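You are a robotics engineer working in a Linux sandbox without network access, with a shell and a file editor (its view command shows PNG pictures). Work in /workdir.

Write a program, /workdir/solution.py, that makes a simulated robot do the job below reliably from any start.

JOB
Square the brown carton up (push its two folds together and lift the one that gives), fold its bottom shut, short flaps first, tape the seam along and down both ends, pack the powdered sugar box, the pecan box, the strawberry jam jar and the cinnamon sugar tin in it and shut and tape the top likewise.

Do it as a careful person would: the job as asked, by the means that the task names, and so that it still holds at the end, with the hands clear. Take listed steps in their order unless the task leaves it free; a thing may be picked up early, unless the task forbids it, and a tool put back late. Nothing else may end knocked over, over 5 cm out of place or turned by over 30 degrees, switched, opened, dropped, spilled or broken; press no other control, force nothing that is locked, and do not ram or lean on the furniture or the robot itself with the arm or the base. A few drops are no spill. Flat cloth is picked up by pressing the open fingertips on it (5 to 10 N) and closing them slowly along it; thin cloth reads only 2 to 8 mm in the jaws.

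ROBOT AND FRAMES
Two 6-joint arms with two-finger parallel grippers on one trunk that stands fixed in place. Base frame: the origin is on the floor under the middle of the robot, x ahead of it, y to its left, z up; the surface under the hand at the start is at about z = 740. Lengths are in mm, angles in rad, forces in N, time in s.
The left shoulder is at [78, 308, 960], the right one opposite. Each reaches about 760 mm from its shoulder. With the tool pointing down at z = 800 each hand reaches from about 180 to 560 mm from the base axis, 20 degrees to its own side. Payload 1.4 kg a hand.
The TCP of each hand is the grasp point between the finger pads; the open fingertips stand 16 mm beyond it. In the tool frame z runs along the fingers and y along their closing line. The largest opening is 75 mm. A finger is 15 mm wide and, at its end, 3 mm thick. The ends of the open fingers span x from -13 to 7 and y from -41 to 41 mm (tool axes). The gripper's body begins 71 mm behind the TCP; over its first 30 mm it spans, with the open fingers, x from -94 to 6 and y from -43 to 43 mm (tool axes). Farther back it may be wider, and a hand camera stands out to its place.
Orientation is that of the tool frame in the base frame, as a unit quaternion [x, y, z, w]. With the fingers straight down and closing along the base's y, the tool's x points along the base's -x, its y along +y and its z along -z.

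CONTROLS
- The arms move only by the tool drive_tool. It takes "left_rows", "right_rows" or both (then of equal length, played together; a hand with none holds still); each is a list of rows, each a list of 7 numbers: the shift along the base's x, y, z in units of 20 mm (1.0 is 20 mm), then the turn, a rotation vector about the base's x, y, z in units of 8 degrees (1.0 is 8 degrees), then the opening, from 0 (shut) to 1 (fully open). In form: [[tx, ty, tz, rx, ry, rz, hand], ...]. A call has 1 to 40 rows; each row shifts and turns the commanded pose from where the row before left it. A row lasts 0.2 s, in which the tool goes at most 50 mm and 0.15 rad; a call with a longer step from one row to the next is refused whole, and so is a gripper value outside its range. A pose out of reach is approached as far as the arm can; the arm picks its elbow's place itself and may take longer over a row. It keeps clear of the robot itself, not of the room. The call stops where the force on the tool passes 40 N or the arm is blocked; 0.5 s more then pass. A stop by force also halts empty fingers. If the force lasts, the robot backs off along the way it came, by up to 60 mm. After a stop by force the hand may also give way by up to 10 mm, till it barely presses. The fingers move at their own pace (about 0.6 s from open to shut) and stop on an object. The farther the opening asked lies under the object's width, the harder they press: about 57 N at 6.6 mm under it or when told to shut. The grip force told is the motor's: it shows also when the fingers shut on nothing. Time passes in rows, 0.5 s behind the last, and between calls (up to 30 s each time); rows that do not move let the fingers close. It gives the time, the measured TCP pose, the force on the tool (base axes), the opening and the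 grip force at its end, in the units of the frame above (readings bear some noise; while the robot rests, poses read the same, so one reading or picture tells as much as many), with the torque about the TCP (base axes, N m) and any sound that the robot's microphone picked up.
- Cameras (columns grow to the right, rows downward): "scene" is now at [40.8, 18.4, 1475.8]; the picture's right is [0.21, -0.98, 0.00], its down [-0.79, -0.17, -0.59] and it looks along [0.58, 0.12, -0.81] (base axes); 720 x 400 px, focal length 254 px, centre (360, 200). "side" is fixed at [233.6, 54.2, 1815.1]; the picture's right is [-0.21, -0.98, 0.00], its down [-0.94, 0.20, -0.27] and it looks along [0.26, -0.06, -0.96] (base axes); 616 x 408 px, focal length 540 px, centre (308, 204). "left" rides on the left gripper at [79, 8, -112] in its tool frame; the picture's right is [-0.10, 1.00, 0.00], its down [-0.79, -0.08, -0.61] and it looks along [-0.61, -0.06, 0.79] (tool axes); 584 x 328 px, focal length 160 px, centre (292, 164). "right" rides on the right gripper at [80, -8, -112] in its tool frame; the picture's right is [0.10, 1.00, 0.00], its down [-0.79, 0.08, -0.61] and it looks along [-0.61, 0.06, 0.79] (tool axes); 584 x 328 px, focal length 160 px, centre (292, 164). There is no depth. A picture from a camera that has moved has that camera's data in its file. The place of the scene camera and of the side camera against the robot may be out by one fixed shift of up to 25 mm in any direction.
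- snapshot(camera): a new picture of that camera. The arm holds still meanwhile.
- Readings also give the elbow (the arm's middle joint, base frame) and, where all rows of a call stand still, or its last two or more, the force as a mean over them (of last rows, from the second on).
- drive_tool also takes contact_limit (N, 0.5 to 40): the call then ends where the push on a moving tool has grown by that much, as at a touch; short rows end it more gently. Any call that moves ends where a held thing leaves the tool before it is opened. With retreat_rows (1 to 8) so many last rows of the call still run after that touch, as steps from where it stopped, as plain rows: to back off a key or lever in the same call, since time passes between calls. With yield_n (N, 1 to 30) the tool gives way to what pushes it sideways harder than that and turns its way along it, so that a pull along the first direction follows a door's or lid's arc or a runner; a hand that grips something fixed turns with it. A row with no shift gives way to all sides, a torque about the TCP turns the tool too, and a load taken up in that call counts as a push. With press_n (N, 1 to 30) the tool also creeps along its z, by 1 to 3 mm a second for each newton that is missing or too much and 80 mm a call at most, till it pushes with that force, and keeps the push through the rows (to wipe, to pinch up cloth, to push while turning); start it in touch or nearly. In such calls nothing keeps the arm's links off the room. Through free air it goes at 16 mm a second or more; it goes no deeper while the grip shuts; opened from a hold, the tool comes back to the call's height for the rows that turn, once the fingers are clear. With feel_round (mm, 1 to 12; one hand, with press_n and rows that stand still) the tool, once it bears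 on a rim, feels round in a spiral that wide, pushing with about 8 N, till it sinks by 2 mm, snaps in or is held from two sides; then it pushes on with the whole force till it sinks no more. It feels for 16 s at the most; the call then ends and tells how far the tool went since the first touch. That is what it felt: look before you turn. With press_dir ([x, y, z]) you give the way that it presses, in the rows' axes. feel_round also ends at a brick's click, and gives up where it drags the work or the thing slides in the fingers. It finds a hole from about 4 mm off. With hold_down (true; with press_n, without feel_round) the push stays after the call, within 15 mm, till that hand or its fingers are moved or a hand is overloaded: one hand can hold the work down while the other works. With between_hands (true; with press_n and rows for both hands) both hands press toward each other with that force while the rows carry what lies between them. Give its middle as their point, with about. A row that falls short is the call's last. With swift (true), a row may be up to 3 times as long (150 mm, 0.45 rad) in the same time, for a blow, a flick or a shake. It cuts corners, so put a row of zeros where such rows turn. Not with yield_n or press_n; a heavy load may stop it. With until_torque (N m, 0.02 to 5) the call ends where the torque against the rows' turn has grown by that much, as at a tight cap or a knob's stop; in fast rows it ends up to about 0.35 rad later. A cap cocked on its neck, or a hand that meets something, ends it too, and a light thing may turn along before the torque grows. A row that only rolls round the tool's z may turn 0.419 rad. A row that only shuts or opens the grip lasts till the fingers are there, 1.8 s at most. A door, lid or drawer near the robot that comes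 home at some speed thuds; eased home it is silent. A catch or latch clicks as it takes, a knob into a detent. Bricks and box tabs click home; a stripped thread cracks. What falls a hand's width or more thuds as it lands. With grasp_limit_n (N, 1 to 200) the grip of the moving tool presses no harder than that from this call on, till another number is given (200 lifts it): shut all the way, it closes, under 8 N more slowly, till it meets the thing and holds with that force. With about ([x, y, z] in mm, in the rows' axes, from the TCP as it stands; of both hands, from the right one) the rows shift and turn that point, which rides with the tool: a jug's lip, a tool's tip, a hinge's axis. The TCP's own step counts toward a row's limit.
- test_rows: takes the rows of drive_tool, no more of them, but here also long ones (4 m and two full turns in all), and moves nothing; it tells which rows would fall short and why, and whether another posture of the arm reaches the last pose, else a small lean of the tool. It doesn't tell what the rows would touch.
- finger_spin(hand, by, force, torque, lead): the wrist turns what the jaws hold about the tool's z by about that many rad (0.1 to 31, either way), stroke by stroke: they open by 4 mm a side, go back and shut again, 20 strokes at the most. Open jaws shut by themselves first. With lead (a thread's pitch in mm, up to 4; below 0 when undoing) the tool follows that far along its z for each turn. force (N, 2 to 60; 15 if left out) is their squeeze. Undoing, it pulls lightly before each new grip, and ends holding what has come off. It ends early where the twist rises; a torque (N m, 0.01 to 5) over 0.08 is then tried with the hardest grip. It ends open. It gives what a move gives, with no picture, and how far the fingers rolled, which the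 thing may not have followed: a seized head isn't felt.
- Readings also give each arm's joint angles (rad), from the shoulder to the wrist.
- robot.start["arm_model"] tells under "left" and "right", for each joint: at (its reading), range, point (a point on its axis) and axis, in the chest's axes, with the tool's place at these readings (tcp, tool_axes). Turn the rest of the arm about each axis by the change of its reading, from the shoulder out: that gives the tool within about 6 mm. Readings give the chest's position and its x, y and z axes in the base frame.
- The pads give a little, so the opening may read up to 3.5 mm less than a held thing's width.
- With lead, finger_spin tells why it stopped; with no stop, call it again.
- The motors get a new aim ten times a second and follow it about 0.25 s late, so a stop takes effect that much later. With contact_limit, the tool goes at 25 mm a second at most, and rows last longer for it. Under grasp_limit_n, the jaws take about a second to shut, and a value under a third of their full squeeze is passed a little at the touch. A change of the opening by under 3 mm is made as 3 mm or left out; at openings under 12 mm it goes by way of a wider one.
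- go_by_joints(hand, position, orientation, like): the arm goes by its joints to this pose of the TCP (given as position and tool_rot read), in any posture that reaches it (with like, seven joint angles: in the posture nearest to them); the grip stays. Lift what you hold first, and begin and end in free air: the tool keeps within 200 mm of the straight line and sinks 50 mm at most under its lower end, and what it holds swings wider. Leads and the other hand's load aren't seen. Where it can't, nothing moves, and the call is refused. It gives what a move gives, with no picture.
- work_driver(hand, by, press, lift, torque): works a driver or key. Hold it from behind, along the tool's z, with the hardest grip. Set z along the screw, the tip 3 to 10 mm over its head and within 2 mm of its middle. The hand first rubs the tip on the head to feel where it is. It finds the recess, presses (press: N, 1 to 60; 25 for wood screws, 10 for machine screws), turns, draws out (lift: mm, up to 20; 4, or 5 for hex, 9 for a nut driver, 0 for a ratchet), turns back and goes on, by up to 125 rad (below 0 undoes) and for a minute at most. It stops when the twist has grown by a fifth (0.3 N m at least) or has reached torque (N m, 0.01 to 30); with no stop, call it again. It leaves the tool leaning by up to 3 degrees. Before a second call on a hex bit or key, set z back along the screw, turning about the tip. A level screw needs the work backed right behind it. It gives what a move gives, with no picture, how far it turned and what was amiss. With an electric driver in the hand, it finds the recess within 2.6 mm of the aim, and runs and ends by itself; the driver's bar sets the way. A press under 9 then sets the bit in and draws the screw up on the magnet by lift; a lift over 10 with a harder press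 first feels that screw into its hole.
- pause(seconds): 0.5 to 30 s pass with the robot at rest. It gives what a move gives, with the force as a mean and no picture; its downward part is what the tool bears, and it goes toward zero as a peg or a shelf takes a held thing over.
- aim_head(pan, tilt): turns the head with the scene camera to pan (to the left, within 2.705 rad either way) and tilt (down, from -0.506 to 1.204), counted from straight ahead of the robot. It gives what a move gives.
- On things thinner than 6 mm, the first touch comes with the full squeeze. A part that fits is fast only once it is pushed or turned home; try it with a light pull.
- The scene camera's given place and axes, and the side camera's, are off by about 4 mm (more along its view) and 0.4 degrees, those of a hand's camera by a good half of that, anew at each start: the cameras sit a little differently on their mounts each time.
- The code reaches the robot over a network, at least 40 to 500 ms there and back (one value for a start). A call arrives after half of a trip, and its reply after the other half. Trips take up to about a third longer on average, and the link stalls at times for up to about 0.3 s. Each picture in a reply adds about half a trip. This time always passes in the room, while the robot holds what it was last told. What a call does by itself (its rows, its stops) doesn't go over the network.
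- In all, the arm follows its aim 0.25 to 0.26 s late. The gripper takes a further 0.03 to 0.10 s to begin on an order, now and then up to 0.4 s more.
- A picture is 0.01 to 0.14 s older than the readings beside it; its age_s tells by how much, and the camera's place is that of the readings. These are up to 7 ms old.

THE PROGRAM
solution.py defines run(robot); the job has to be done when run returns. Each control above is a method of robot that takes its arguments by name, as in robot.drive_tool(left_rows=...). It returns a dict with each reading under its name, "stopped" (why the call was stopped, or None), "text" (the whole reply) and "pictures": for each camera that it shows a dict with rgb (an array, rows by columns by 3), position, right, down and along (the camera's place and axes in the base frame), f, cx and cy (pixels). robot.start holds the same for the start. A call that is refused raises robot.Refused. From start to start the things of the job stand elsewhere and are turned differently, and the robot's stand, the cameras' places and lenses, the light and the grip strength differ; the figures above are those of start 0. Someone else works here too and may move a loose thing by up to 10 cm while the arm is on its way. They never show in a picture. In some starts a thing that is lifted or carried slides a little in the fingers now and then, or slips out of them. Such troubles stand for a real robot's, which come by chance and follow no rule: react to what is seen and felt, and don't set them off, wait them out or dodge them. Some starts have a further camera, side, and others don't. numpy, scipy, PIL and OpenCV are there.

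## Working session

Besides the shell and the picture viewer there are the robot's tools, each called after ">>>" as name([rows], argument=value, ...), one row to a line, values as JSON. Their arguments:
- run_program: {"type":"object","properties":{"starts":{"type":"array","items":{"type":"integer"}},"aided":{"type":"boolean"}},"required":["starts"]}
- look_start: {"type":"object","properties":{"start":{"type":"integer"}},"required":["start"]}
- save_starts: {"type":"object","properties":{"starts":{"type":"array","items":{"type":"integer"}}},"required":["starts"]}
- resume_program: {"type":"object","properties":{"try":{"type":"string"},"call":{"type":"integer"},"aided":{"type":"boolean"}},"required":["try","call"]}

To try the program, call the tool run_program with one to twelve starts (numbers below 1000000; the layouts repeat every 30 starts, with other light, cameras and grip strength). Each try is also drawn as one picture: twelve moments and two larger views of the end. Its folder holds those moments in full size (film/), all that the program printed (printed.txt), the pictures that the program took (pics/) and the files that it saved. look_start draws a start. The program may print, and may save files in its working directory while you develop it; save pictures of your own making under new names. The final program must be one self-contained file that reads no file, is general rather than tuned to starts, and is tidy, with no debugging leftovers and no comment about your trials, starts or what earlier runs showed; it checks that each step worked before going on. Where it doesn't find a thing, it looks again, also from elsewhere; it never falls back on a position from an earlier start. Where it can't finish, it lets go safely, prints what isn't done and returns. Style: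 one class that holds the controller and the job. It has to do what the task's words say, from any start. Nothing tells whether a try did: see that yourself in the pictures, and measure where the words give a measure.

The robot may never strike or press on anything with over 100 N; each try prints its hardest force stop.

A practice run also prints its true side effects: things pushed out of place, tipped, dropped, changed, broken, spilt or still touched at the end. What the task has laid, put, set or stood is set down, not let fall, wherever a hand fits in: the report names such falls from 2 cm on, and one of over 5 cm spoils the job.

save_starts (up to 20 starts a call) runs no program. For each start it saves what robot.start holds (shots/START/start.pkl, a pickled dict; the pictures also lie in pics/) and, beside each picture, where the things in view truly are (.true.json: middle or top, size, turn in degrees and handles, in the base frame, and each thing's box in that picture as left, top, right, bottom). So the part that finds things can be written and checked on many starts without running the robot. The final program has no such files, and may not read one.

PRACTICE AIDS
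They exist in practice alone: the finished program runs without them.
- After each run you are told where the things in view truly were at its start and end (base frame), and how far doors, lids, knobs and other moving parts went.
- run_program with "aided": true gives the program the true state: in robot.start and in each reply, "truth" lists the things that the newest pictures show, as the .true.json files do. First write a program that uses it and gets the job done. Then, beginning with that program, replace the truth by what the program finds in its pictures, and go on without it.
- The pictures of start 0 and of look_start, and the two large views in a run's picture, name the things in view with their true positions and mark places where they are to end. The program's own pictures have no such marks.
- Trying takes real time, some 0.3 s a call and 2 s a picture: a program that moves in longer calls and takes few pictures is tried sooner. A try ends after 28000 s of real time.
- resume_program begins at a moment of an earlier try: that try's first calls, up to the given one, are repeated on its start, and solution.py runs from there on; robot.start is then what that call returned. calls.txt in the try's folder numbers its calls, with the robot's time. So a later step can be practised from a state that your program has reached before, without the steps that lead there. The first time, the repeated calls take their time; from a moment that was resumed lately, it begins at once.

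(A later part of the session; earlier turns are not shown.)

>>> run_program(starts=[1020,1023,1026,1029,1032,1035,1038,1041,1044,1047])

```text
start 1020: the program ran to its end; ended at 1907 s after 888 calls; force stops 0; side effects: none; picture: runs/120_start1020/film.png
truly, at the start (base frame, mm): brown carton middle [454.0, -240.0, 742.0], turned -102.0 degrees; powdered sugar box middle [575.0, 171.0, 762.0], turned -152.0 degrees; brown carton inside top [405.0, -230.0, 813.0], turned -102.0 degrees; pecan box middle [491.0, 125.0, 760.0], turned -152.0 degrees; strawberry jam jar middle [622.0, 85.0, 766.0], turned -152.0 degrees; cinnamon sugar tin middle [538.0, 39.0, 764.0], turned -152.0 degrees; brown carton front bottom flap middle [364.0, -221.0, 742.0], turned to 0.0 degrees (shut 90.0, open 0.0); brown carton left bottom flap middle [374.0, -193.0, 748.0], turned to 0.0 degrees (shut 90.0, open 0.0); brown carton back bottom flap middle [335.0, -358.0, 751.0], turned to 0.0 degrees (shut 90.0, open 0.0); yellow napkin middle [486.0, 499.0, 764.0], its own corners [[453.0, 529.0, 741.0], [474.0, 381.0, 745.0], [515.0, 525.0, 799.0], [494.0, 623.0, 729.0]], 22% lying open; brown carton left wall middle [460.0, -211.0, 748.0], turned to 2.0 degrees (shut 90.0, open 0.0); brown carton back wall middle [424.0, -377.0, 751.0], turned to 178.0 degrees (shut 90.0, open 0.0); brown carton left top flap middle [545.0, -229.0, 748.0], turned to 0.0 degrees (shut 90.0, open 0.0); brown carton front top flap middle [543.0, -260.0, 742.0], turned to 0.0 degrees (shut 90.0, open 0.0); brown carton back top flap middle [514.0, -396.0, 751.0], turned to 0.0 degrees (shut 90.0, open 0.0)
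truly, at the end (base frame, mm): brown carton middle [499.0, -184.0, 797.0], turned -57.0 degrees; powdered sugar box middle [427.0, -276.0, 765.0], turned -149.0 degrees; brown carton inside top [439.0, -222.0, 748.0], turned -57.0 degrees; pecan box middle [376.0, -196.0, 763.0], turned -145.0 degrees; strawberry jam jar middle [473.0, -241.0, 769.0], turned -154.0 degrees; cinnamon sugar tin middle [432.0, -175.0, 767.0], turned 25.0 degrees; brown carton back top flap middle [406.0, -237.0, 853.0], turned to 89.8 degrees (shut 90.0, open 0.0); brown carton right top flap middle [474.0, -275.0, 849.0], turned to 89.7 degrees (shut 90.0, open 0.0); brown carton back wall middle [376.0, -256.0, 797.0], turned to 87.8 degrees (shut 90.0, open 0.0); yellow napkin middle [486.0, 499.0, 764.0], its own corners [[453.0, 529.0, 741.0], [474.0, 381.0, 745.0], [515.0, 525.0, 799.0], [494.0, 623.0, 729.0]], 22% lying open; brown carton right wall middle [492.0, -306.0, 797.0], turned to 92.2 degrees (shut 90.0, open 0.0); brown carton front top flap middle [469.0, -203.0, 853.0], turned to 90.0 degrees (shut 90.0, open 0.0); brown carton left top flap middle [401.0, -165.0, 849.0], turned to 89.7 degrees (shut 90.0, open 0.0); brown carton back bottom flap middle [406.0, -237.0, 742.0], turned to 90.0 degrees (shut 90.0, open 0.0); red tape gun middle [516.0, -583.0, 769.0], turned 13.0 degrees; brown carton left wall middle [383.0, -134.0, 797.0], turned to 92.2 degrees (shut 90.0, open 0.0)
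truly, parts that move: brown carton front bottom flap turns from 90 (shut) to 0 (open) degrees: 0 at the start, -1.6 to 90.4 on the way, 90 at the end; brown carton left bottom flap turns from 90 (shut) to 0 (open) degrees: 0 at the start, 0 to 155.5 on the way, 89.7 at the end; brown carton back bottom flap turns from 90 (shut) to 0 (open) degrees: 0 at the start, -3 to 90.4 on the way, 90 at the end; brown carton left wall turns from 90 (shut) to 0 (open) degrees: 2 at the start, 2 to 135 on the way, 92.2 at the end; brown carton back wall turns from 90 (shut) to 0 (open) degrees: 178 at the start, 45 to 178 on the way, 87.8 at the end; brown carton left top flap turns from 90 (shut) to 0 (open) degrees: 0 at the start, 0 to 147.1 on the way, 89.7 at the end; brown carton front top flap turns from 90 (shut) to 0 (open) degrees: 0 at the start, -0.7 to 90.4 on the way, 90 at the end; brown carton back top flap turns from 90 (shut) to 0 (open) degrees: 0 at the start, -1.7 to 90.4 on the way, 89.8 at the end
Trouble with "tape the top": stopped in row 6 (right hand): the held thing left the tool
The carton is packed, and taped at both ends.

start 1023: the program ran to its end; ended at 1830 s after 910 calls; force stops 0; side effects: none; picture: runs/120_start1023/film.png
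truly, at the start (base frame, mm): powdered sugar box middle [468.0, 283.0, 762.0], turned -99.0 degrees; brown carton inside top [471.0, -92.0, 813.0], turned -83.0 degrees; pecan box middle [453.0, 188.0, 760.0], turned -99.0 degrees; strawberry jam jar middle [565.0, 268.0, 766.0], turned -99.0 degrees; cinnamon sugar tin middle [550.0, 173.0, 764.0], turned -99.0 degrees; toppings tray middle [508.0, 228.0, 746.0], turned -99.0 degrees; brown carton left bottom flap middle [430.0, -67.0, 748.0], turned to 0.0 degrees (shut 90.0, open 0.0); brown carton front bottom flap middle [429.0, -97.0, 742.0], turned to 0.0 degrees (shut 90.0, open 0.0); brown carton back bottom flap middle [446.0, -236.0, 751.0], turned to 0.0 degrees (shut 90.0, open 0.0); brown carton left wall middle [516.0, -56.0, 748.0], turned to 2.0 degrees (shut 90.0, open 0.0); brown carton back wall middle [537.0, -225.0, 751.0], turned to 178.0 degrees (shut 90.0, open 0.0); brown carton left top flap middle [603.0, -46.0, 748.0], turned to 0.0 degrees (shut 90.0, open 0.0); brown carton front top flap middle [611.0, -75.0, 742.0], turned to 0.0 degrees (shut 90.0, open 0.0); yellow napkin middle [536.0, 549.0, 764.0], its own corners [[503.0, 579.0, 741.0], [524.0, 431.0, 745.0], [565.0, 575.0, 799.0], [544.0, 673.0, 729.0]], 22% lying open
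truly, at the end (base frame, mm): brown carton middle [488.0, -188.0, 797.0], turned -57.0 degrees; powdered sugar box middle [420.0, -283.0, 765.0], turned -150.0 degrees; brown carton inside top [428.0, -227.0, 748.0], turned -57.0 degrees; pecan box middle [363.0, -206.0, 763.0], turned 36.0 degrees; strawberry jam jar middle [464.0, -251.0, 769.0], turned -98.0 degrees; cinnamon sugar tin middle [416.0, -177.0, 767.0], turned 84.0 degrees; brown carton back top flap middle [395.0, -242.0, 853.0], turned to 89.8 degrees (shut 90.0, open 0.0); brown carton right top flap middle [464.0, -279.0, 849.0], turned to 89.7 degrees (shut 90.0, open 0.0); brown carton back wall middle [365.0, -261.0, 797.0], turned to 87.6 degrees (shut 90.0, open 0.0); brown carton right wall middle [482.0, -310.0, 797.0], turned to 92.4 degrees (shut 90.0, open 0.0); brown carton front top flap middle [458.0, -207.0, 853.0], turned to 90.0 degrees (shut 90.0, open 0.0); brown carton left top flap middle [389.0, -170.0, 849.0], turned to 89.7 degrees (shut 90.0, open 0.0); brown carton back bottom flap middle [395.0, -242.0, 742.0], turned to 90.0 degrees (shut 90.0, open 0.0); yellow napkin middle [536.0, 549.0, 764.0], its own corners [[503.0, 579.0, 741.0], [524.0, 431.0, 745.0], [565.0, 575.0, 799.0], [544.0, 673.0, 729.0]], 22% lying open; brown carton left wall middle [371.0, -139.0, 797.0], turned to 92.4 degrees (shut 90.0, open 0.0); brown carton front bottom flap middle [459.0, -207.0, 742.0], turned to 90.0 degrees (shut 90.0, open 0.0)
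truly, parts that move: brown carton left bottom flap turns from 90 (shut) to 0 (open) degrees: 0 at the start, 0 to 156.3 on the way, 89.7 at the end; brown carton front bottom flap turns from 90 (shut) to 0 (open) degrees: 0 at the start, -0.2 to 90.4 on the way, 90 at the end; brown carton back bottom flap turns from 90 (shut) to 0 (open) degrees: 0 at the start, -4 to 90.4 on the way, 90 at the end; brown carton left wall turns from 90 (shut) to 0 (open) degrees: 2 at the start, 2 to 135 on the way, 92.4 at the end; brown carton back wall turns from 90 (shut) to 0 (open) degrees: 178 at the start, 45 to 178 on the way, 87.6 at the end; brown carton left top flap turns from 90 (shut) to 0 (open) degrees: 0 at the start, -0.4 to 149.9 on the way, 89.7 at the end; brown carton front top flap turns from 90 (shut) to 0 (open) degrees: 0 at the start, -1.5 to 90.4 on the way, 90 at the end; brown carton right bottom flap turns from 90 (shut) to 0 (open) degrees: -0 at the start, -1.5 to 156 on the way, 89.7 at the end
Trouble with "tape the top": stopped in row 5 (left hand): the arm was blocked (hand on something outside)
The carton is packed, and taped at both ends.

start 1026: the program ran to its end; ended at 2019 s after 1062 calls; force stops 0; side effects: none; picture: runs/120_start1026/film.png
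truly, at the start (base frame, mm): powdered sugar box middle [521.0, 94.0, 762.0], turned -18.0 degrees; brown carton inside top [468.0, -159.0, 813.0], turned -69.0 degrees; pecan box middle [613.0, 64.0, 760.0], turned -18.0 degrees; strawberry jam jar middle [552.0, 187.0, 766.0], turned -18.0 degrees; cinnamon sugar tin middle [643.0, 158.0, 764.0], turned -18.0 degrees; brown carton left bottom flap middle [421.0, -145.0, 748.0], turned to 0.0 degrees (shut 90.0, open 0.0); brown carton front bottom flap middle [429.0, -174.0, 742.0], turned to 0.0 degrees (shut 90.0, open 0.0); brown carton left wall middle [503.0, -113.0, 748.0], turned to 2.0 degrees (shut 90.0, open 0.0); brown carton back bottom flap middle [480.0, -305.0, 751.0], turned to 0.0 degrees (shut 90.0, open 0.0); brown carton back wall middle [565.0, -271.0, 751.0], turned to 178.0 degrees (shut 90.0, open 0.0); brown carton left top flap middle [584.0, -81.0, 748.0], turned to 0.0 degrees (shut 90.0, open 0.0); brown carton front top flap middle [599.0, -108.0, 742.0], turned to 0.0 degrees (shut 90.0, open 0.0); brown carton back top flap middle [650.0, -238.0, 751.0], turned to 0.0 degrees (shut 90.0, open 0.0); toppings tray middle [582.0, 125.0, 746.0], turned -18.0 degrees; red tape gun middle [546.0, -526.0, 769.0], turned 17.0 degrees
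truly, at the end (base frame, mm): brown carton middle [361.0, -258.0, 797.0], turned 122.0 degrees; powdered sugar box middle [413.0, -284.0, 765.0], turned 29.0 degrees; pecan box middle [361.0, -201.0, 763.0], turned -143.0 degrees; strawberry jam jar middle [471.0, -243.0, 769.0], turned -18.0 degrees; cinnamon sugar tin middle [426.0, -162.0, 767.0], turned 147.0 degrees; brown carton front top flap middle [392.0, -239.0, 853.0], turned to 90.1 degrees (shut 90.0, open 0.0); brown carton left top flap middle [460.0, -278.0, 849.0], turned to 89.8 degrees (shut 90.0, open 0.0); brown carton left wall middle [478.0, -309.0, 797.0], turned to 92.3 degrees (shut 90.0, open 0.0); brown carton back top flap middle [456.0, -206.0, 853.0], turned to 89.6 degrees (shut 90.0, open 0.0); brown carton right top flap middle [388.0, -167.0, 849.0], turned to 89.8 degrees (shut 90.0, open 0.0); brown carton left bottom flap middle [460.0, -278.0, 745.0], turned to 89.7 degrees (shut 90.0, open 0.0); brown carton front bottom flap middle [392.0, -239.0, 742.0], turned to 89.9 degrees (shut 90.0, open 0.0); brown carton back wall middle [486.0, -187.0, 797.0], turned to 87.7 degrees (shut 90.0, open 0.0); red tape gun middle [562.0, -524.0, 769.0], turned 19.0 degrees; brown carton right wall middle [370.0, -136.0, 797.0], turned to 92.3 degrees (shut 90.0, open 0.0); yellow napkin middle [536.0, 599.0, 764.0], its own corners [[503.0, 629.0, 741.0], [524.0, 481.0, 745.0], [565.0, 625.0, 799.0], [544.0, 723.0, 729.0]], 22% lying open
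truly, parts that move: brown carton left bottom flap turns from 90 (shut) to 0 (open) degrees: 0 at the start, -0.1 to 154.3 on the way, 89.7 at the end; brown carton front bottom flap turns from 90 (shut) to 0 (open) degrees: 0 at the start, -1.5 to 90.4 on the way, 89.9 at the end; brown carton left wall turns from 90 (shut) to 0 (open) degrees: 2 at the start, 2 to 135 on the way, 92.3 at the end; brown carton back bottom flap turns from 90 (shut) to 0 (open) degrees: 0 at the start, -3.9 to 90.3 on the way, 90 at the end; brown carton back wall turns from 90 (shut) to 0 (open) degrees: 178 at the start, 45 to 178 on the way, 87.7 at the end; brown carton left top flap turns from 90 (shut) to 0 (open) degrees: 0 at the start, -0.1 to 143.8 on the way, 89.8 at the end; brown carton front top flap turns from 90 (shut) to 0 (open) degrees: 0 at the start, -4.2 to 90.3 on the way, 90.1 at the end; brown carton back top flap turns from 90 (shut) to 0 (open) degrees: 0 at the start, -0.8 to 90.4 on the way, 89.6 at the end
Trouble with "pack the things": the cinnamon sugar tin has been moved
The carton is packed, and taped at both ends.

start 1029: the program ran to its end; ended at 2155 s after 997 calls; force stops 0; side effects: none; picture: runs/120_start1029/film.png
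truly, at the start (base frame, mm): brown carton middle [487.0, -318.0, 742.0], turned -119.0 degrees; powdered sugar box middle [396.0, 40.0, 762.0], turned -67.0 degrees; brown carton inside top [444.0, -294.0, 813.0], turned -119.0 degrees; pecan box middle [434.0, -48.0, 760.0], turned -67.0 degrees; strawberry jam jar middle [486.0, 78.0, 766.0], turned -67.0 degrees; cinnamon sugar tin middle [524.0, -10.0, 764.0], turned -67.0 degrees; brown carton front bottom flap middle [407.0, -274.0, 742.0], turned to 0.0 degrees (shut 90.0, open 0.0); brown carton left bottom flap middle [425.0, -249.0, 748.0], turned to 0.0 degrees (shut 90.0, open 0.0); brown carton back bottom flap middle [340.0, -397.0, 751.0], turned to 0.0 degrees (shut 90.0, open 0.0); brown carton left wall middle [502.0, -291.0, 748.0], turned to 2.0 degrees (shut 90.0, open 0.0); brown carton back wall middle [420.0, -441.0, 751.0], turned to 178.0 degrees (shut 90.0, open 0.0); yellow napkin middle [486.0, 449.0, 764.0], its own corners [[453.0, 479.0, 741.0], [474.0, 331.0, 745.0], [515.0, 475.0, 799.0], [494.0, 573.0, 729.0]], 22% lying open; brown carton left top flap middle [578.0, -334.0, 748.0], turned to 0.0 degrees (shut 90.0, open 0.0); brown carton front top flap middle [567.0, -362.0, 742.0], turned to 0.0 degrees (shut 90.0, open 0.0); brown carton back top flap middle [500.0, -484.0, 751.0], turned to 0.0 degrees (shut 90.0, open 0.0); toppings tray middle [459.0, 15.0, 746.0], turned -67.0 degrees
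truly, at the end (base frame, mm): brown carton middle [487.0, -230.0, 798.0], turned -63.0 degrees; powdered sugar box middle [415.0, -323.0, 765.0], turned 28.0 degrees; brown carton inside top [423.0, -263.0, 748.0], turned -63.0 degrees; pecan box middle [370.0, -242.0, 763.0], turned 29.0 degrees; strawberry jam jar middle [464.0, -300.0, 769.0], turned -68.0 degrees; cinnamon sugar tin middle [421.0, -216.0, 767.0], turned 107.0 degrees; brown carton back top flap middle [391.0, -280.0, 853.0], turned to 89.6 degrees (shut 90.0, open 0.0); brown carton right top flap middle [453.0, -322.0, 849.0], turned to 89.6 degrees (shut 90.0, open 0.0); brown carton back wall middle [360.0, -296.0, 797.0], turned to 90.4 degrees (shut 90.0, open 0.0); brown carton right wall middle [470.0, -354.0, 797.0], turned to 89.6 degrees (shut 90.0, open 0.0); brown carton front top flap middle [455.0, -246.0, 853.0], turned to 89.6 degrees (shut 90.0, open 0.0); yellow napkin middle [486.0, 449.0, 764.0], its own corners [[453.0, 479.0, 741.0], [474.0, 331.0, 745.0], [515.0, 475.0, 799.0], [494.0, 573.0, 729.0]], 22% lying open; brown carton left top flap middle [394.0, -204.0, 849.0], turned to 89.6 degrees (shut 90.0, open 0.0); brown carton back bottom flap middle [392.0, -280.0, 742.0], turned to 89.9 degrees (shut 90.0, open 0.0); brown carton left wall middle [377.0, -173.0, 797.0], turned to 89.6 degrees (shut 90.0, open 0.0); brown carton front bottom flap middle [456.0, -246.0, 742.0], turned to 89.9 degrees (shut 90.0, open 0.0)
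truly, parts that move: brown carton front bottom flap turns from 90 (shut) to 0 (open) degrees: 0 at the start, -1.5 to 90.4 on the way, 89.9 at the end; brown carton left bottom flap turns from 90 (shut) to 0 (open) degrees: 0 at the start, -0.2 to 154.1 on the way, 89.7 at the end; brown carton back bottom flap turns from 90 (shut) to 0 (open) degrees: 0 at the start, -1.6 to 90.4 on the way, 89.9 at the end; brown carton left wall turns from 90 (shut) to 0 (open) degrees: 2 at the start, 2 to 135 on the way, 89.6 at the end; brown carton back wall turns from 90 (shut) to 0 (open) degrees: 178 at the start, 45 to 178 on the way, 90.4 at the end; brown carton left top flap turns from 90 (shut) to 0 (open) degrees: 0 at the start, 0 to 147.1 on the way, 89.6 at the end; brown carton front top flap turns from 90 (shut) to 0 (open) degrees: 0 at the start, -1.6 to 90.4 on the way, 89.6 at the end; brown carton back top flap turns from 90 (shut) to 0 (open) degrees: 0 at the start, -3.4 to 90.4 on the way, 89.6 at the end
Trouble with "fold the long bottom flaps": the left fingers have missed the flap
Trouble with "tape the top": stopped in row 5 (left hand): the arm was blocked (hand on something outside)
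Trouble with "tape the top": stopped in row 5 (left hand): the arm was blocked (hand on something outside)
Trouble with "tape the top": stopped in row 5 (left hand): the arm was blocked (hand on something outside)
The carton is packed, and taped at both ends.

start 1032: the program ran to its end; ended at 2131 s after 988 calls; force stops 0; side effects: none; picture: runs/120_start1032/film.png
truly, at the start (base frame, mm): brown carton middle [496.0, -242.0, 742.0], turned -88.0 degrees; powdered sugar box middle [555.0, -36.0, 762.0], turned 90.0 degrees; brown carton inside top [447.0, -243.0, 813.0], turned -88.0 degrees; pecan box middle [555.0, 60.0, 760.0], turned 90.0 degrees; strawberry jam jar middle [457.0, -36.0, 766.0], turned 90.0 degrees; cinnamon sugar tin middle [457.0, 60.0, 764.0], turned 90.0 degrees; brown carton front bottom flap middle [405.0, -244.0, 742.0], turned to 0.0 degrees (shut 90.0, open 0.0); brown carton left bottom flap middle [408.0, -214.0, 748.0], turned to 0.0 degrees (shut 90.0, open 0.0); brown carton back bottom flap middle [409.0, -384.0, 751.0], turned to 0.0 degrees (shut 90.0, open 0.0); yellow napkin middle [486.0, 549.0, 764.0], its own corners [[453.0, 579.0, 741.0], [474.0, 431.0, 745.0], [515.0, 575.0, 799.0], [494.0, 673.0, 729.0]], 22% lying open; brown carton left wall middle [495.0, -212.0, 748.0], turned to 2.0 degrees (shut 90.0, open 0.0); brown carton back wall middle [500.0, -382.0, 751.0], turned to 178.0 degrees (shut 90.0, open 0.0); brown carton left top flap middle [583.0, -209.0, 748.0], turned to 0.0 degrees (shut 90.0, open 0.0); brown carton front top flap middle [587.0, -239.0, 742.0], turned to 0.0 degrees (shut 90.0, open 0.0); brown carton back top flap middle [592.0, -379.0, 751.0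], turned to 0.0 degrees (shut 90.0, open 0.0); red tape gun middle [469.0, -568.0, 769.0], turned -9.0 degrees
truly, at the end (base frame, mm): brown carton middle [487.0, -211.0, 797.0], turned -63.0 degrees; powdered sugar box middle [411.0, -309.0, 765.0], turned 23.0 degrees; brown carton inside top [423.0, -244.0, 748.0], turned -63.0 degrees; pecan box middle [370.0, -220.0, 763.0], turned -153.0 degrees; strawberry jam jar middle [459.0, -283.0, 769.0], turned 71.0 degrees; cinnamon sugar tin middle [423.0, -203.0, 767.0], turned -57.0 degrees; brown carton back top flap middle [393.0, -266.0, 853.0], turned to 89.9 degrees (shut 90.0, open 0.0); brown carton right top flap middle [452.0, -306.0, 849.0], turned to 89.7 degrees (shut 90.0, open 0.0); brown carton back wall middle [361.0, -282.0, 797.0], turned to 92.8 degrees (shut 90.0, open 0.0); brown carton right wall middle [470.0, -338.0, 797.0], turned to 87.2 degrees (shut 90.0, open 0.0); brown carton front top flap middle [455.0, -227.0, 853.0], turned to 90.0 degrees (shut 90.0, open 0.0); brown carton left top flap middle [396.0, -187.0, 849.0], turned to 89.7 degrees (shut 90.0, open 0.0); red tape gun middle [467.0, -560.0, 769.0], turned -9.0 degrees; yellow napkin middle [486.0, 549.0, 764.0], its own corners [[453.0, 579.0, 741.0], [474.0, 431.0, 745.0], [515.0, 575.0, 799.0], [494.0, 673.0, 729.0]], 22% lying open; brown carton back bottom flap middle [393.0, -266.0, 742.0], turned to 90.0 degrees (shut 90.0, open 0.0); brown carton left wall middle [378.0, -156.0, 797.0], turned to 87.2 degrees (shut 90.0, open 0.0)
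truly, parts that move: brown carton front bottom flap turns from 90 (shut) to 0 (open) degrees: 0 at the start, -1.5 to 90.4 on the way, 90 at the end; brown carton left bottom flap turns from 90 (shut) to 0 (open) degrees: 0 at the start, -0.1 to 157.7 on the way, 89.7 at the end; brown carton back bottom flap turns from 90 (shut) to 0 (open) degrees: 0 at the start, -3.4 to 90.4 on the way, 90 at the end; brown carton left wall turns from 90 (shut) to 0 (open) degrees: 2 at the start, 2 to 135 on the way, 87.2 at the end; brown carton back wall turns from 90 (shut) to 0 (open) degrees: 178 at the start, 45 to 178 on the way, 92.8 at the end; brown carton left top flap turns from 90 (shut) to 0 (open) degrees: 0 at the start, -0.3 to 149.9 on the way, 89.7 at the end; brown carton front top flap turns from 90 (shut) to 0 (open) degrees: 0 at the start, -1.5 to 90.4 on the way, 90 at the end; brown carton back top flap turns from 90 (shut) to 0 (open) degrees: 0 at the start, -2.2 to 90.4 on the way, 89.9 at the end
Trouble with "fold the long top flaps": no tape shows on the end of the seam
The carton is packed, and taped at both ends.

start 1035: the program ran to its end; ended at 1649 s after 886 calls; force stops 0; side effects: none; picture: runs/120_start1035/film.png
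truly, at the start (base frame, mm): brown carton middle [491.0, -155.0, 742.0], turned -90.0 degrees; powdered sugar box middle [597.0, 20.0, 762.0], turned 85.0 degrees; brown carton inside top [442.0, -154.0, 813.0], turned -90.0 degrees; pecan box middle [605.0, 115.0, 760.0], turned 85.0 degrees; strawberry jam jar middle [499.0, 27.0, 766.0], turned 85.0 degrees; cinnamon sugar tin middle [507.0, 123.0, 764.0], turned 85.0 degrees; brown carton front bottom flap middle [400.0, -154.0, 742.0], turned to 0.0 degrees (shut 90.0, open 0.0); brown carton back bottom flap middle [399.0, -294.0, 751.0], turned to 0.0 degrees (shut 90.0, open 0.0); brown carton left bottom flap middle [404.0, -124.0, 748.0], turned to 0.0 degrees (shut 90.0, open 0.0); brown carton back wall middle [490.0, -294.0, 751.0], turned to 178.0 degrees (shut 90.0, open 0.0); brown carton left wall middle [492.0, -124.0, 748.0], turned to 2.0 degrees (shut 90.0, open 0.0); brown carton left top flap middle [579.0, -125.0, 748.0], turned to 0.0 degrees (shut 90.0, open 0.0); brown carton front top flap middle [583.0, -155.0, 742.0], turned to 0.0 degrees (shut 90.0, open 0.0); brown carton back top flap middle [582.0, -295.0, 751.0], turned to 0.0 degrees (shut 90.0, open 0.0); yellow napkin middle [536.0, 599.0, 764.0], its own corners [[503.0, 629.0, 741.0], [524.0, 481.0, 745.0], [565.0, 625.0, 799.0], [544.0, 723.0, 729.0]], 22% lying open; toppings tray middle [553.0, 71.0, 746.0], turned 85.0 degrees
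truly, at the end (base frame, mm): brown carton middle [489.0, -189.0, 797.0], turned -58.0 degrees; powdered sugar box middle [422.0, -292.0, 765.0], turned -151.0 degrees; brown carton inside top [428.0, -227.0, 748.0], turned -58.0 degrees; pecan box middle [368.0, -210.0, 763.0], turned -145.0 degrees; strawberry jam jar middle [475.0, -243.0, 769.0], turned 86.0 degrees; cinnamon sugar tin middle [433.0, -166.0, 767.0], turned -11.0 degrees; brown carton back top flap middle [395.0, -241.0, 853.0], turned to 89.9 degrees (shut 90.0, open 0.0); brown carton right top flap middle [463.0, -280.0, 849.0], turned to 89.7 degrees (shut 90.0, open 0.0); brown carton back wall middle [364.0, -260.0, 797.0], turned to 88.0 degrees (shut 90.0, open 0.0); brown carton right wall middle [480.0, -311.0, 797.0], turned to 92.0 degrees (shut 90.0, open 0.0); brown carton front top flap middle [459.0, -208.0, 853.0], turned to 90.1 degrees (shut 90.0, open 0.0); brown carton left top flap middle [391.0, -169.0, 849.0], turned to 89.7 degrees (shut 90.0, open 0.0); brown carton back bottom flap middle [395.0, -241.0, 742.0], turned to 90.0 degrees (shut 90.0, open 0.0); red tape gun middle [555.0, -490.0, 769.0], turned 10.0 degrees; yellow napkin middle [536.0, 599.0, 764.0], its own corners [[503.0, 629.0, 741.0], [524.0, 481.0, 745.0], [565.0, 625.0, 799.0], [544.0, 723.0, 729.0]], 22% lying open; brown carton left wall middle [373.0, -138.0, 797.0], turned to 92.0 degrees (shut 90.0, open 0.0)
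truly, parts that move: brown carton front bottom flap turns from 90 (shut) to 0 (open) degrees: 0 at the start, -1.7 to 90.4 on the way, 90 at the end; brown carton back bottom flap turns from 90 (shut) to 0 (open) degrees: 0 at the start, -3 to 90.4 on the way, 90 at the end; brown carton left bottom flap turns from 90 (shut) to 0 (open) degrees: 0 at the start, 0 to 157 on the way, 89.7 at the end; brown carton back wall turns from 90 (shut) to 0 (open) degrees: 178 at the start, 45 to 178 on the way, 88 at the end; brown carton left wall turns from 90 (shut) to 0 (open) degrees: 2 at the start, 2 to 135 on the way, 92 at the end; brown carton left top flap turns from 90 (shut) to 0 (open) degrees: 0 at the start, 0 to 149.7 on the way, 89.7 at the end; brown carton front top flap turns from 90 (shut) to 0 (open) degrees: 0 at the start, -1.1 to 90.4 on the way, 90.1 at the end; brown carton back top flap turns from 90 (shut) to 0 (open) degrees: 0 at the start, -2.6 to 90.4 on the way, 89.9 at the end
Trouble with "pack the things": the powdered sugar box has been moved
The carton is packed, and taped at both ends.

start 1038: the program ran to its end; ended at 1660 s after 883 calls; force stops 0; side effects: none; picture: runs/120_start1038/film.png
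truly, at the start (base frame, mm): brown carton middle [442.0, -270.0, 742.0], turned -98.0 degrees; powdered sugar box middle [501.0, 81.0, 762.0], turned 169.0 degrees; brown carton inside top [393.0, -264.0, 813.0], turned -98.0 degrees; pecan box middle [406.0, 99.0, 760.0], turned 169.0 degrees; strawberry jam jar middle [482.0, -15.0, 766.0], turned 169.0 degrees; cinnamon sugar tin middle [388.0, 2.0, 764.0], turned 169.0 degrees; brown carton front bottom flap middle [352.0, -258.0, 742.0], turned to 0.0 degrees (shut 90.0, open 0.0); brown carton left bottom flap middle [359.0, -229.0, 748.0], turned to 0.0 degrees (shut 90.0, open 0.0); brown carton back bottom flap middle [333.0, -397.0, 751.0], turned to 0.0 degrees (shut 90.0, open 0.0); brown carton left wall middle [446.0, -240.0, 748.0], turned to 2.0 degrees (shut 90.0, open 0.0); brown carton back wall middle [423.0, -409.0, 751.0], turned to 178.0 degrees (shut 90.0, open 0.0); yellow napkin middle [486.0, 499.0, 764.0], its own corners [[453.0, 529.0, 741.0], [474.0, 381.0, 745.0], [515.0, 525.0, 799.0], [494.0, 623.0, 729.0]], 22% lying open; brown carton left top flap middle [533.0, -252.0, 748.0], turned to 0.0 degrees (shut 90.0, open 0.0); brown carton front top flap middle [533.0, -283.0, 742.0], turned to 0.0 degrees (shut 90.0, open 0.0); brown carton back top flap middle [514.0, -421.0, 751.0], turned to 0.0 degrees (shut 90.0, open 0.0); red tape gun middle [471.0, -601.0, 769.0], turned -2.0 degrees
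truly, at the end (base frame, mm): brown carton middle [491.0, -192.0, 797.0], turned -57.0 degrees; powdered sugar box middle [426.0, -290.0, 765.0], turned -149.0 degrees; brown carton inside top [431.0, -231.0, 748.0], turned -57.0 degrees; pecan box middle [368.0, -207.0, 763.0], turned -143.0 degrees; strawberry jam jar middle [469.0, -255.0, 769.0], turned 152.0 degrees; cinnamon sugar tin middle [424.0, -185.0, 767.0], turned -12.0 degrees; brown carton back top flap middle [397.0, -246.0, 853.0], turned to 89.8 degrees (shut 90.0, open 0.0); brown carton right top flap middle [467.0, -284.0, 849.0], turned to 89.7 degrees (shut 90.0, open 0.0); brown carton back wall middle [367.0, -265.0, 797.0], turned to 87.6 degrees (shut 90.0, open 0.0); brown carton right wall middle [484.0, -315.0, 797.0], turned to 92.4 degrees (shut 90.0, open 0.0); yellow napkin middle [486.0, 499.0, 764.0], its own corners [[453.0, 529.0, 741.0], [474.0, 381.0, 745.0], [515.0, 525.0, 799.0], [494.0, 623.0, 729.0]], 22% lying open; brown carton front top flap middle [461.0, -212.0, 853.0], turned to 90.0 degrees (shut 90.0, open 0.0); brown carton left top flap middle [392.0, -174.0, 849.0], turned to 89.7 degrees (shut 90.0, open 0.0); red tape gun middle [477.0, -610.0, 769.0], turned 2.0 degrees; brown carton back bottom flap middle [397.0, -246.0, 742.0], turned to 90.0 degrees (shut 90.0, open 0.0); brown carton left wall middle [374.0, -143.0, 797.0], turned to 92.4 degrees (shut 90.0, open 0.0)
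truly, parts that move: brown carton front bottom flap turns from 90 (shut) to 0 (open) degrees: 0 at the start, -1.5 to 90.4 on the way, 89.9 at the end; brown carton left bottom flap turns from 90 (shut) to 0 (open) degrees: 0 at the start, 0 to 158.2 on the way, 89.7 at the end; brown carton back bottom flap turns from 90 (shut) to 0 (open) degrees: 0 at the start, -3.3 to 90.4 on the way, 90 at the end; brown carton left wall turns from 90 (shut) to 0 (open) degrees: 2 at the start, 2 to 135 on the way, 92.4 at the end; brown carton back wall turns from 90 (shut) to 0 (open) degrees: 178 at the start, 45 to 178 on the way, 87.6 at the end; brown carton left top flap turns from 90 (shut) to 0 (open) degrees: 0 at the start, -1.9 to 151.2 on the way, 89.7 at the end; brown carton front top flap turns from 90 (shut) to 0 (open) degrees: 0 at the start, -0.9 to 90.4 on the way, 90 at the end; brown carton back top flap turns from 90 (shut) to 0 (open) degrees: 0 at the start, -6.1 to 90.4 on the way, 89.8 at the end
The carton is packed, and taped at both ends.

start 1041: the program ran to its end; ended at 1639 s after 854 calls; force stops 0; side effects: none; picture: runs/120_start1041/film.png
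truly, at the start (base frame, mm): brown carton middle [431.0, -176.0, 742.0], turned -63.0 degrees; powdered sugar box middle [359.0, 239.0, 762.0], turned -124.0 degrees; brown carton inside top [387.0, -199.0, 813.0], turned -63.0 degrees; pecan box middle [305.0, 159.0, 760.0], turned -124.0 degrees; strawberry jam jar middle [440.0, 184.0, 766.0], turned -124.0 degrees; cinnamon sugar tin middle [386.0, 104.0, 764.0], turned -124.0 degrees; brown carton left bottom flap middle [339.0, -189.0, 748.0], turned to 0.0 degrees (shut 90.0, open 0.0); brown carton left wall middle [417.0, -149.0, 748.0], turned to 2.0 degrees (shut 90.0, open 0.0); brown carton front bottom flap middle [350.0, -218.0, 742.0], turned to 0.0 degrees (shut 90.0, open 0.0); toppings tray middle [371.0, 172.0, 746.0], turned -124.0 degrees; brown carton left top flap middle [495.0, -109.0, 748.0], turned to 0.0 degrees (shut 90.0, open 0.0); brown carton front top flap middle [512.0, -134.0, 742.0], turned to 0.0 degrees (shut 90.0, open 0.0); brown carton back bottom flap middle [414.0, -342.0, 751.0], turned to 0.0 degrees (shut 90.0, open 0.0); brown carton back wall middle [495.0, -300.0, 751.0], turned to 178.0 degrees (shut 90.0, open 0.0); brown carton back top flap middle [576.0, -258.0, 751.0], turned to 0.0 degrees (shut 90.0, open 0.0); carton leaflet middle [755.0, -246.0, 873.0], turned -83.0 degrees
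truly, at the end (base frame, mm): brown carton middle [492.0, -195.0, 798.0], turned -61.0 degrees; powdered sugar box middle [417.0, -293.0, 765.0], turned 25.0 degrees; brown carton inside top [429.0, -230.0, 748.0], turned -61.0 degrees; pecan box middle [372.0, -203.0, 763.0], turned -149.0 degrees; strawberry jam jar middle [466.0, -261.0, 769.0], turned -86.0 degrees; cinnamon sugar tin middle [424.0, -178.0, 767.0], turned 22.0 degrees; brown carton right top flap middle [460.0, -285.0, 849.0], turned to 89.7 degrees (shut 90.0, open 0.0); brown carton back top flap middle [395.0, -243.0, 853.0], turned to 89.7 degrees (shut 90.0, open 0.0); yellow napkin middle [436.0, 499.0, 764.0], its own corners [[403.0, 529.0, 741.0], [424.0, 381.0, 745.0], [465.0, 525.0, 799.0], [444.0, 623.0, 729.0]], 22% lying open; brown carton back wall middle [363.0, -260.0, 797.0], turned to 88.0 degrees (shut 90.0, open 0.0); brown carton right wall middle [476.0, -317.0, 797.0], turned to 92.0 degrees (shut 90.0, open 0.0); brown carton front top flap middle [460.0, -212.0, 853.0], turned to 90.0 degrees (shut 90.0, open 0.0); red tape gun middle [430.0, -589.0, 769.0], turned 1.0 degrees; brown carton left top flap middle [394.0, -170.0, 849.0], turned to 89.7 degrees (shut 90.0, open 0.0); brown carton back bottom flap middle [395.0, -242.0, 742.0], turned to 89.9 degrees (shut 90.0, open 0.0); brown carton left wall middle [378.0, -138.0, 797.0], turned to 92.0 degrees (shut 90.0, open 0.0)
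truly, parts that move: brown carton left bottom flap turns from 90 (shut) to 0 (open) degrees: 0 at the start, 0 to 155.7 on the way, 89.7 at the end; brown carton left wall turns from 90 (shut) to 0 (open) degrees: 2 at the start, 2 to 135 on the way, 92 at the end; brown carton front bottom flap turns from 90 (shut) to 0 (open) degrees: 0 at the start, -1.9 to 90.4 on the way, 89.9 at the end; brown carton left top flap turns from 90 (shut) to 0 (open) degrees: 0 at the start, 0 to 145.8 on the way, 89.7 at the end; brown carton front top flap turns from 90 (shut) to 0 (open) degrees: 0 at the start, -1.1 to 90.4 on the way, 90 at the end; brown carton back bottom flap turns from 90 (shut) to 0 (open) degrees: 0 at the start, -1.6 to 90.4 on the way, 89.9 at the end; brown carton back wall turns from 90 (shut) to 0 (open) degrees: 178 at the start, 45 to 178 on the way, 88 at the end; brown carton back top flap turns from 90 (shut) to 0 (open) degrees: 0 at the start, -1 to 90.3 on the way, 89.7 at the end
The carton is packed, and taped at both ends.

start 1044: the program ran to its end; ended at 1757 s after 961 calls; force stops 0; side effects: none; picture: runs/120_start1044/film.png
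truly, at the start (base frame, mm): brown carton middle [451.0, -249.0, 742.0], turned -92.0 degrees; powdered sugar box middle [354.0, -7.0, 762.0], turned -30.0 degrees; brown carton inside top [401.0, -247.0, 813.0], turned -92.0 degrees; pecan box middle [437.0, -56.0, 760.0], turned -30.0 degrees; strawberry jam jar middle [404.0, 77.0, 766.0], turned -30.0 degrees; cinnamon sugar tin middle [487.0, 29.0, 764.0], turned -30.0 degrees; brown carton left bottom flap middle [364.0, -216.0, 748.0], turned to 0.0 degrees (shut 90.0, open 0.0); brown carton front bottom flap middle [359.0, -246.0, 742.0], turned to 0.0 degrees (shut 90.0, open 0.0); brown carton left wall middle [452.0, -219.0, 748.0], turned to 2.0 degrees (shut 90.0, open 0.0); brown carton back bottom flap middle [355.0, -386.0, 751.0], turned to 0.0 degrees (shut 90.0, open 0.0); brown carton back wall middle [447.0, -389.0, 751.0], turned to 178.0 degrees (shut 90.0, open 0.0); yellow napkin middle [486.0, 499.0, 764.0], its own corners [[453.0, 529.0, 741.0], [474.0, 381.0, 745.0], [515.0, 525.0, 799.0], [494.0, 623.0, 729.0]], 22% lying open; brown carton left top flap middle [539.0, -221.0, 748.0], turned to 0.0 degrees (shut 90.0, open 0.0); brown carton front top flap middle [542.0, -251.0, 742.0], turned to 0.0 degrees (shut 90.0, open 0.0); brown carton back top flap middle [538.0, -391.0, 751.0], turned to 0.0 degrees (shut 90.0, open 0.0); toppings tray middle [420.0, 10.0, 746.0], turned -30.0 degrees
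truly, at the end (base frame, mm): brown carton middle [476.0, -229.0, 797.0], turned -59.0 degrees; powdered sugar box middle [405.0, -320.0, 765.0], turned -151.0 degrees; brown carton inside top [414.0, -265.0, 748.0], turned -59.0 degrees; pecan box middle [352.0, -234.0, 763.0], turned -147.0 degrees; strawberry jam jar middle [456.0, -295.0, 769.0], turned -62.0 degrees; cinnamon sugar tin middle [405.0, -216.0, 767.0], turned 149.0 degrees; brown carton back top flap middle [380.0, -279.0, 853.0], turned to 89.9 degrees (shut 90.0, open 0.0); brown carton right top flap middle [448.0, -319.0, 849.0], turned to 89.7 degrees (shut 90.0, open 0.0); brown carton back wall middle [350.0, -297.0, 797.0], turned to 87.7 degrees (shut 90.0, open 0.0); brown carton right wall middle [465.0, -351.0, 797.0], turned to 92.3 degrees (shut 90.0, open 0.0); brown carton front top flap middle [445.0, -247.0, 853.0], turned to 90.0 degrees (shut 90.0, open 0.0); brown carton left top flap middle [378.0, -207.0, 849.0], turned to 89.7 degrees (shut 90.0, open 0.0); yellow napkin middle [486.0, 499.0, 764.0], its own corners [[453.0, 529.0, 741.0], [474.0, 381.0, 745.0], [515.0, 525.0, 799.0], [494.0, 623.0, 729.0]], 22% lying open; brown carton back bottom flap middle [380.0, -279.0, 742.0], turned to 90.0 degrees (shut 90.0, open 0.0); brown carton left wall middle [361.0, -176.0, 797.0], turned to 92.3 degrees (shut 90.0, open 0.0); red tape gun middle [511.0, -576.0, 769.0], turned 6.0 degrees
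truly, parts that move: brown carton left bottom flap turns from 90 (shut) to 0 (open) degrees: 0 at the start, -0.1 to 158.1 on the way, 89.7 at the end; brown carton front bottom flap turns from 90 (shut) to 0 (open) degrees: 0 at the start, -1.5 to 90.4 on the way, 89.9 at the end; brown carton left wall turns from 90 (shut) to 0 (open) degrees: 2 at the start, 2 to 135 on the way, 92.3 at the end; brown carton back bottom flap turns from 90 (shut) to 0 (open) degrees: 0 at the start, -4.2 to 90.4 on the way, 90 at the end; brown carton back wall turns from 90 (shut) to 0 (open) degrees: 178 at the start, 45 to 178 on the way, 87.7 at the end; brown carton left top flap turns from 90 (shut) to 0 (open) degrees: 0 at the start, -0.3 to 149.6 on the way, 89.7 at the end; brown carton front top flap turns from 90 (shut) to 0 (open) degrees: 0 at the start, -1.3 to 90.4 on the way, 90 at the end; brown carton back top flap turns from 90 (shut) to 0 (open) degrees: 0 at the start, -4.6 to 90.4 on the way, 89.9 at the end
The carton is packed, and taped at both ends.

start 1047: the program ran to its end; ended at 1674 s after 933 calls; force stops 0; side effects: none; picture: runs/120_start1047/film.png
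truly, at the start (base frame, mm): brown carton middle [523.0, -211.0, 742.0], turned -115.0 degrees; powdered sugar box middle [476.0, 185.0, 762.0], turned -114.0 degrees; brown carton inside top [478.0, -190.0, 813.0], turned -115.0 degrees; pecan box middle [437.0, 97.0, 760.0], turned -114.0 degrees; strawberry jam jar middle [565.0, 145.0, 766.0], turned -114.0 degrees; cinnamon sugar tin middle [526.0, 58.0, 764.0], turned -114.0 degrees; brown carton back bottom flap middle [380.0, -298.0, 751.0], turned to 0.0 degrees (shut 90.0, open 0.0); brown carton front bottom flap middle [440.0, -172.0, 742.0], turned to 0.0 degrees (shut 90.0, open 0.0); brown carton left bottom flap middle [457.0, -146.0, 748.0], turned to 0.0 degrees (shut 90.0, open 0.0); brown carton right bottom flap middle [371.0, -327.0, 744.0], turned to -0.0 degrees (shut 90.0, open 0.0); brown carton back wall middle [463.0, -337.0, 751.0], turned to 178.0 degrees (shut 90.0, open 0.0); brown carton left wall middle [536.0, -184.0, 748.0], turned to 2.0 degrees (shut 90.0, open 0.0); yellow napkin middle [536.0, 549.0, 764.0], its own corners [[503.0, 579.0, 741.0], [524.0, 431.0, 745.0], [565.0, 575.0, 799.0], [544.0, 673.0, 729.0]], 22% lying open; brown carton back top flap middle [545.0, -376.0, 751.0], turned to 0.0 degrees (shut 90.0, open 0.0); brown carton left top flap middle [615.0, -221.0, 748.0], turned to 0.0 degrees (shut 90.0, open 0.0); brown carton front top flap middle [605.0, -250.0, 742.0], turned to 0.0 degrees (shut 90.0, open 0.0)
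truly, at the end (base frame, mm): brown carton middle [486.0, -192.0, 797.0], turned -58.0 degrees; powdered sugar box middle [422.0, -295.0, 765.0], turned 29.0 degrees; brown carton inside top [425.0, -230.0, 748.0], turned -58.0 degrees; pecan box middle [368.0, -205.0, 763.0], turned -147.0 degrees; strawberry jam jar middle [453.0, -241.0, 768.0], turned -111.0 degrees; cinnamon sugar tin middle [415.0, -179.0, 767.0], turned 68.0 degrees; brown carton back top flap middle [391.0, -245.0, 853.0], turned to 89.9 degrees (shut 90.0, open 0.0); brown carton right top flap middle [460.0, -283.0, 849.0], turned to 89.7 degrees (shut 90.0, open 0.0); brown carton back wall middle [361.0, -263.0, 797.0], turned to 87.8 degrees (shut 90.0, open 0.0); brown carton right wall middle [477.0, -315.0, 797.0], turned to 92.2 degrees (shut 90.0, open 0.0); brown carton front top flap middle [456.0, -211.0, 853.0], turned to 90.0 degrees (shut 90.0, open 0.0); brown carton left top flap middle [387.0, -172.0, 849.0], turned to 89.7 degrees (shut 90.0, open 0.0); yellow napkin middle [536.0, 549.0, 764.0], its own corners [[503.0, 579.0, 741.0], [524.0, 431.0, 745.0], [565.0, 575.0, 799.0], [544.0, 673.0, 729.0]], 22% lying open; brown carton back bottom flap middle [391.0, -245.0, 742.0], turned to 90.0 degrees (shut 90.0, open 0.0); red tape gun middle [540.0, -555.0, 769.0], turned 11.0 degrees; brown carton left wall middle [370.0, -141.0, 797.0], turned to 92.2 degrees (shut 90.0, open 0.0)
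truly, parts that move: brown carton back bottom flap turns from 90 (shut) to 0 (open) degrees: 0 at the start, -5.5 to 90.4 on the way, 90 at the end; brown carton front bottom flap turns from 90 (shut) to 0 (open) degrees: 0 at the start, -1.5 to 90.4 on the way, 90 at the end; brown carton left bottom flap turns from 90 (shut) to 0 (open) degrees: 0 at the start, -0.1 to 156 on the way, 89.7 at the end; brown carton right bottom flap turns from 90 (shut) to 0 (open) degrees: -0 at the start, -1.5 to 157.8 on the way, 89.7 at the end; brown carton back wall turns from 90 (shut) to 0 (open) degrees: 178 at the start, 45 to 178 on the way, 87.8 at the end; brown carton left wall turns from 90 (shut) to 0 (open) degrees: 2 at the start, 2 to 135 on the way, 92.2 at the end; brown carton back top flap turns from 90 (shut) to 0 (open) degrees: 0 at the start, -4.6 to 90.4 on the way, 89.9 at the end; brown carton left top flap turns from 90 (shut) to 0 (open) degrees: 0 at the start, -1.4 to 149.8 on the way, 89.7 at the end
Trouble with "pack the things": the strawberry jam jar is not where it was
Trouble with "put the tape gun back": the tape gun is not where it was
The carton is packed, and taped at both ends.
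```

```bash
cd /workdir; ls runs/120_start1020 runs/120_start1020/film; ls runs/120_start1020/pics | wc -l; ls runs/120_start1020/pics | tail -12; tail -32 runs/120_start1020/calls.txt | cut -c1-80 | tr '\n' ';'; cat tools/pn.py
```

```text
runs/120_start1020:
calls.txt
film
film.png
pics
printed.txt
solution.py

runs/120_start1020/film:
00_0s.png
01_656s.png
02_956s.png
03_1341s.png
04_1477s.png
05_1559s.png
06_1636s.png
07_1675s.png
08_1708s.png
09_1804s.png
10_1826s.png
11_1907s.png
480
890_scene.json
890_scene.png
902_scene.json
902_scene.png
903_right.json
903_right.png
908_right.json
908_right.png
910_right.json
910_right.png
920_right.json
920_right.png
857 1841.8 s snapshot;858 1849.4 s drive_tool;859 1852.6 s drive_tool;860 1854.0 s drive_tool;861 1855.3 s drive_tool;862 1856.7 s drive_tool;863 1858.5 s drive_tool;864 1860.2 s drive_tool;865 1862.0 s drive_tool;866 1864.6 s drive_tool;867 1869.0 s drive_tool;868 1875.8 s drive_tool;869 1876.0 s snapshot;870 1876.4 s snapshot;871 1879.9 s drive_tool;872 1881.2 s drive_tool;873 1882.6 s drive_tool;874 1884.2 s drive_tool;875 1884.4 s snapshot;876 1886.5 s drive_tool;877 1886.8 s snapshot;878 1889.0 s drive_tool;879 1891.0 s drive_tool;880 1892.6 s drive_tool;881 1895.0 s drive_tool;882 1896.3 s drive_tool;883 1898.1 s drive_tool;884 1899.8 s drive_tool;885 1901.5 s drive_tool;886 1904.2 s drive_tool;887 1904.4 s snapshot;888 1907.1 s drive_tool;#!/usr/bin/env python3
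"""pn.py cols scale x0,y0,x1,y1|- run_start#n ... : sheet of the pictures taken at these call numbers"""
import sys,pickle,glob,cv2,numpy as np
def files(run):
    d='/workdir/runs/'+run.replace('_','_start',1)
    S=pickle.load(open(d+'/shots.pkl','rb')); F=sorted((f for f in glob.glob(d+'/pics/*.png') if not f.split('/')[-1].startswith('000')),key=lambda f:int(f.split('/')[-1].split('_')[0]))
    return S,F[-len(S):]
if __name__=='__main__':
    cols,sc=int(sys.argv[1]),float(sys.argv[2]); ims=[]
    for a in sys.argv[4:]:
        if '#' in a: run,a=a.split('#'); S,F=files(run)
        cam=a.lstrip('0123456789'); n=int(a[:len(a)-len(cam)])
        k=min((k for k in range(len(S)) if S[k]['cam'].startswith(cam)),key=lambda k:abs(S[k]['n']-n)); im=cv2.imread(F[k])
        if sys.argv[3]!='-' and S[k]['cam']=='scene': x0,y0,x1,y1=map(int,sys.argv[3].split(',')); im=cv2.resize(im[y0:y1,x0:x1],None,fx=sc,fy=sc,interpolation=cv2.INTER_CUBIC)
        else: f=sc if sys.argv[3]=='-' else .8; im=cv2.resize(im,None,fx=f,fy=f,interpolation=cv2.INTER_AREA)
        cv2.putText(im,f"{run}#{S[k]['n']}",(3,14),0,.5,(0,255,255),2); ims.append(im)
    h=max(i.shape[0] for i in ims); w=max(i.shape[1] for i in ims); o=np.zeros((h*-(-len(ims)//cols),w*cols,3),np.uint8)
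    for k,i in enumerate(ims): o[k//cols*h:k//cols*h+i.shape[0],k%cols*w:k%cols*w+i.shape[1]]=i
    cv2.imwrite('/workdir/view/a.png',o)
```

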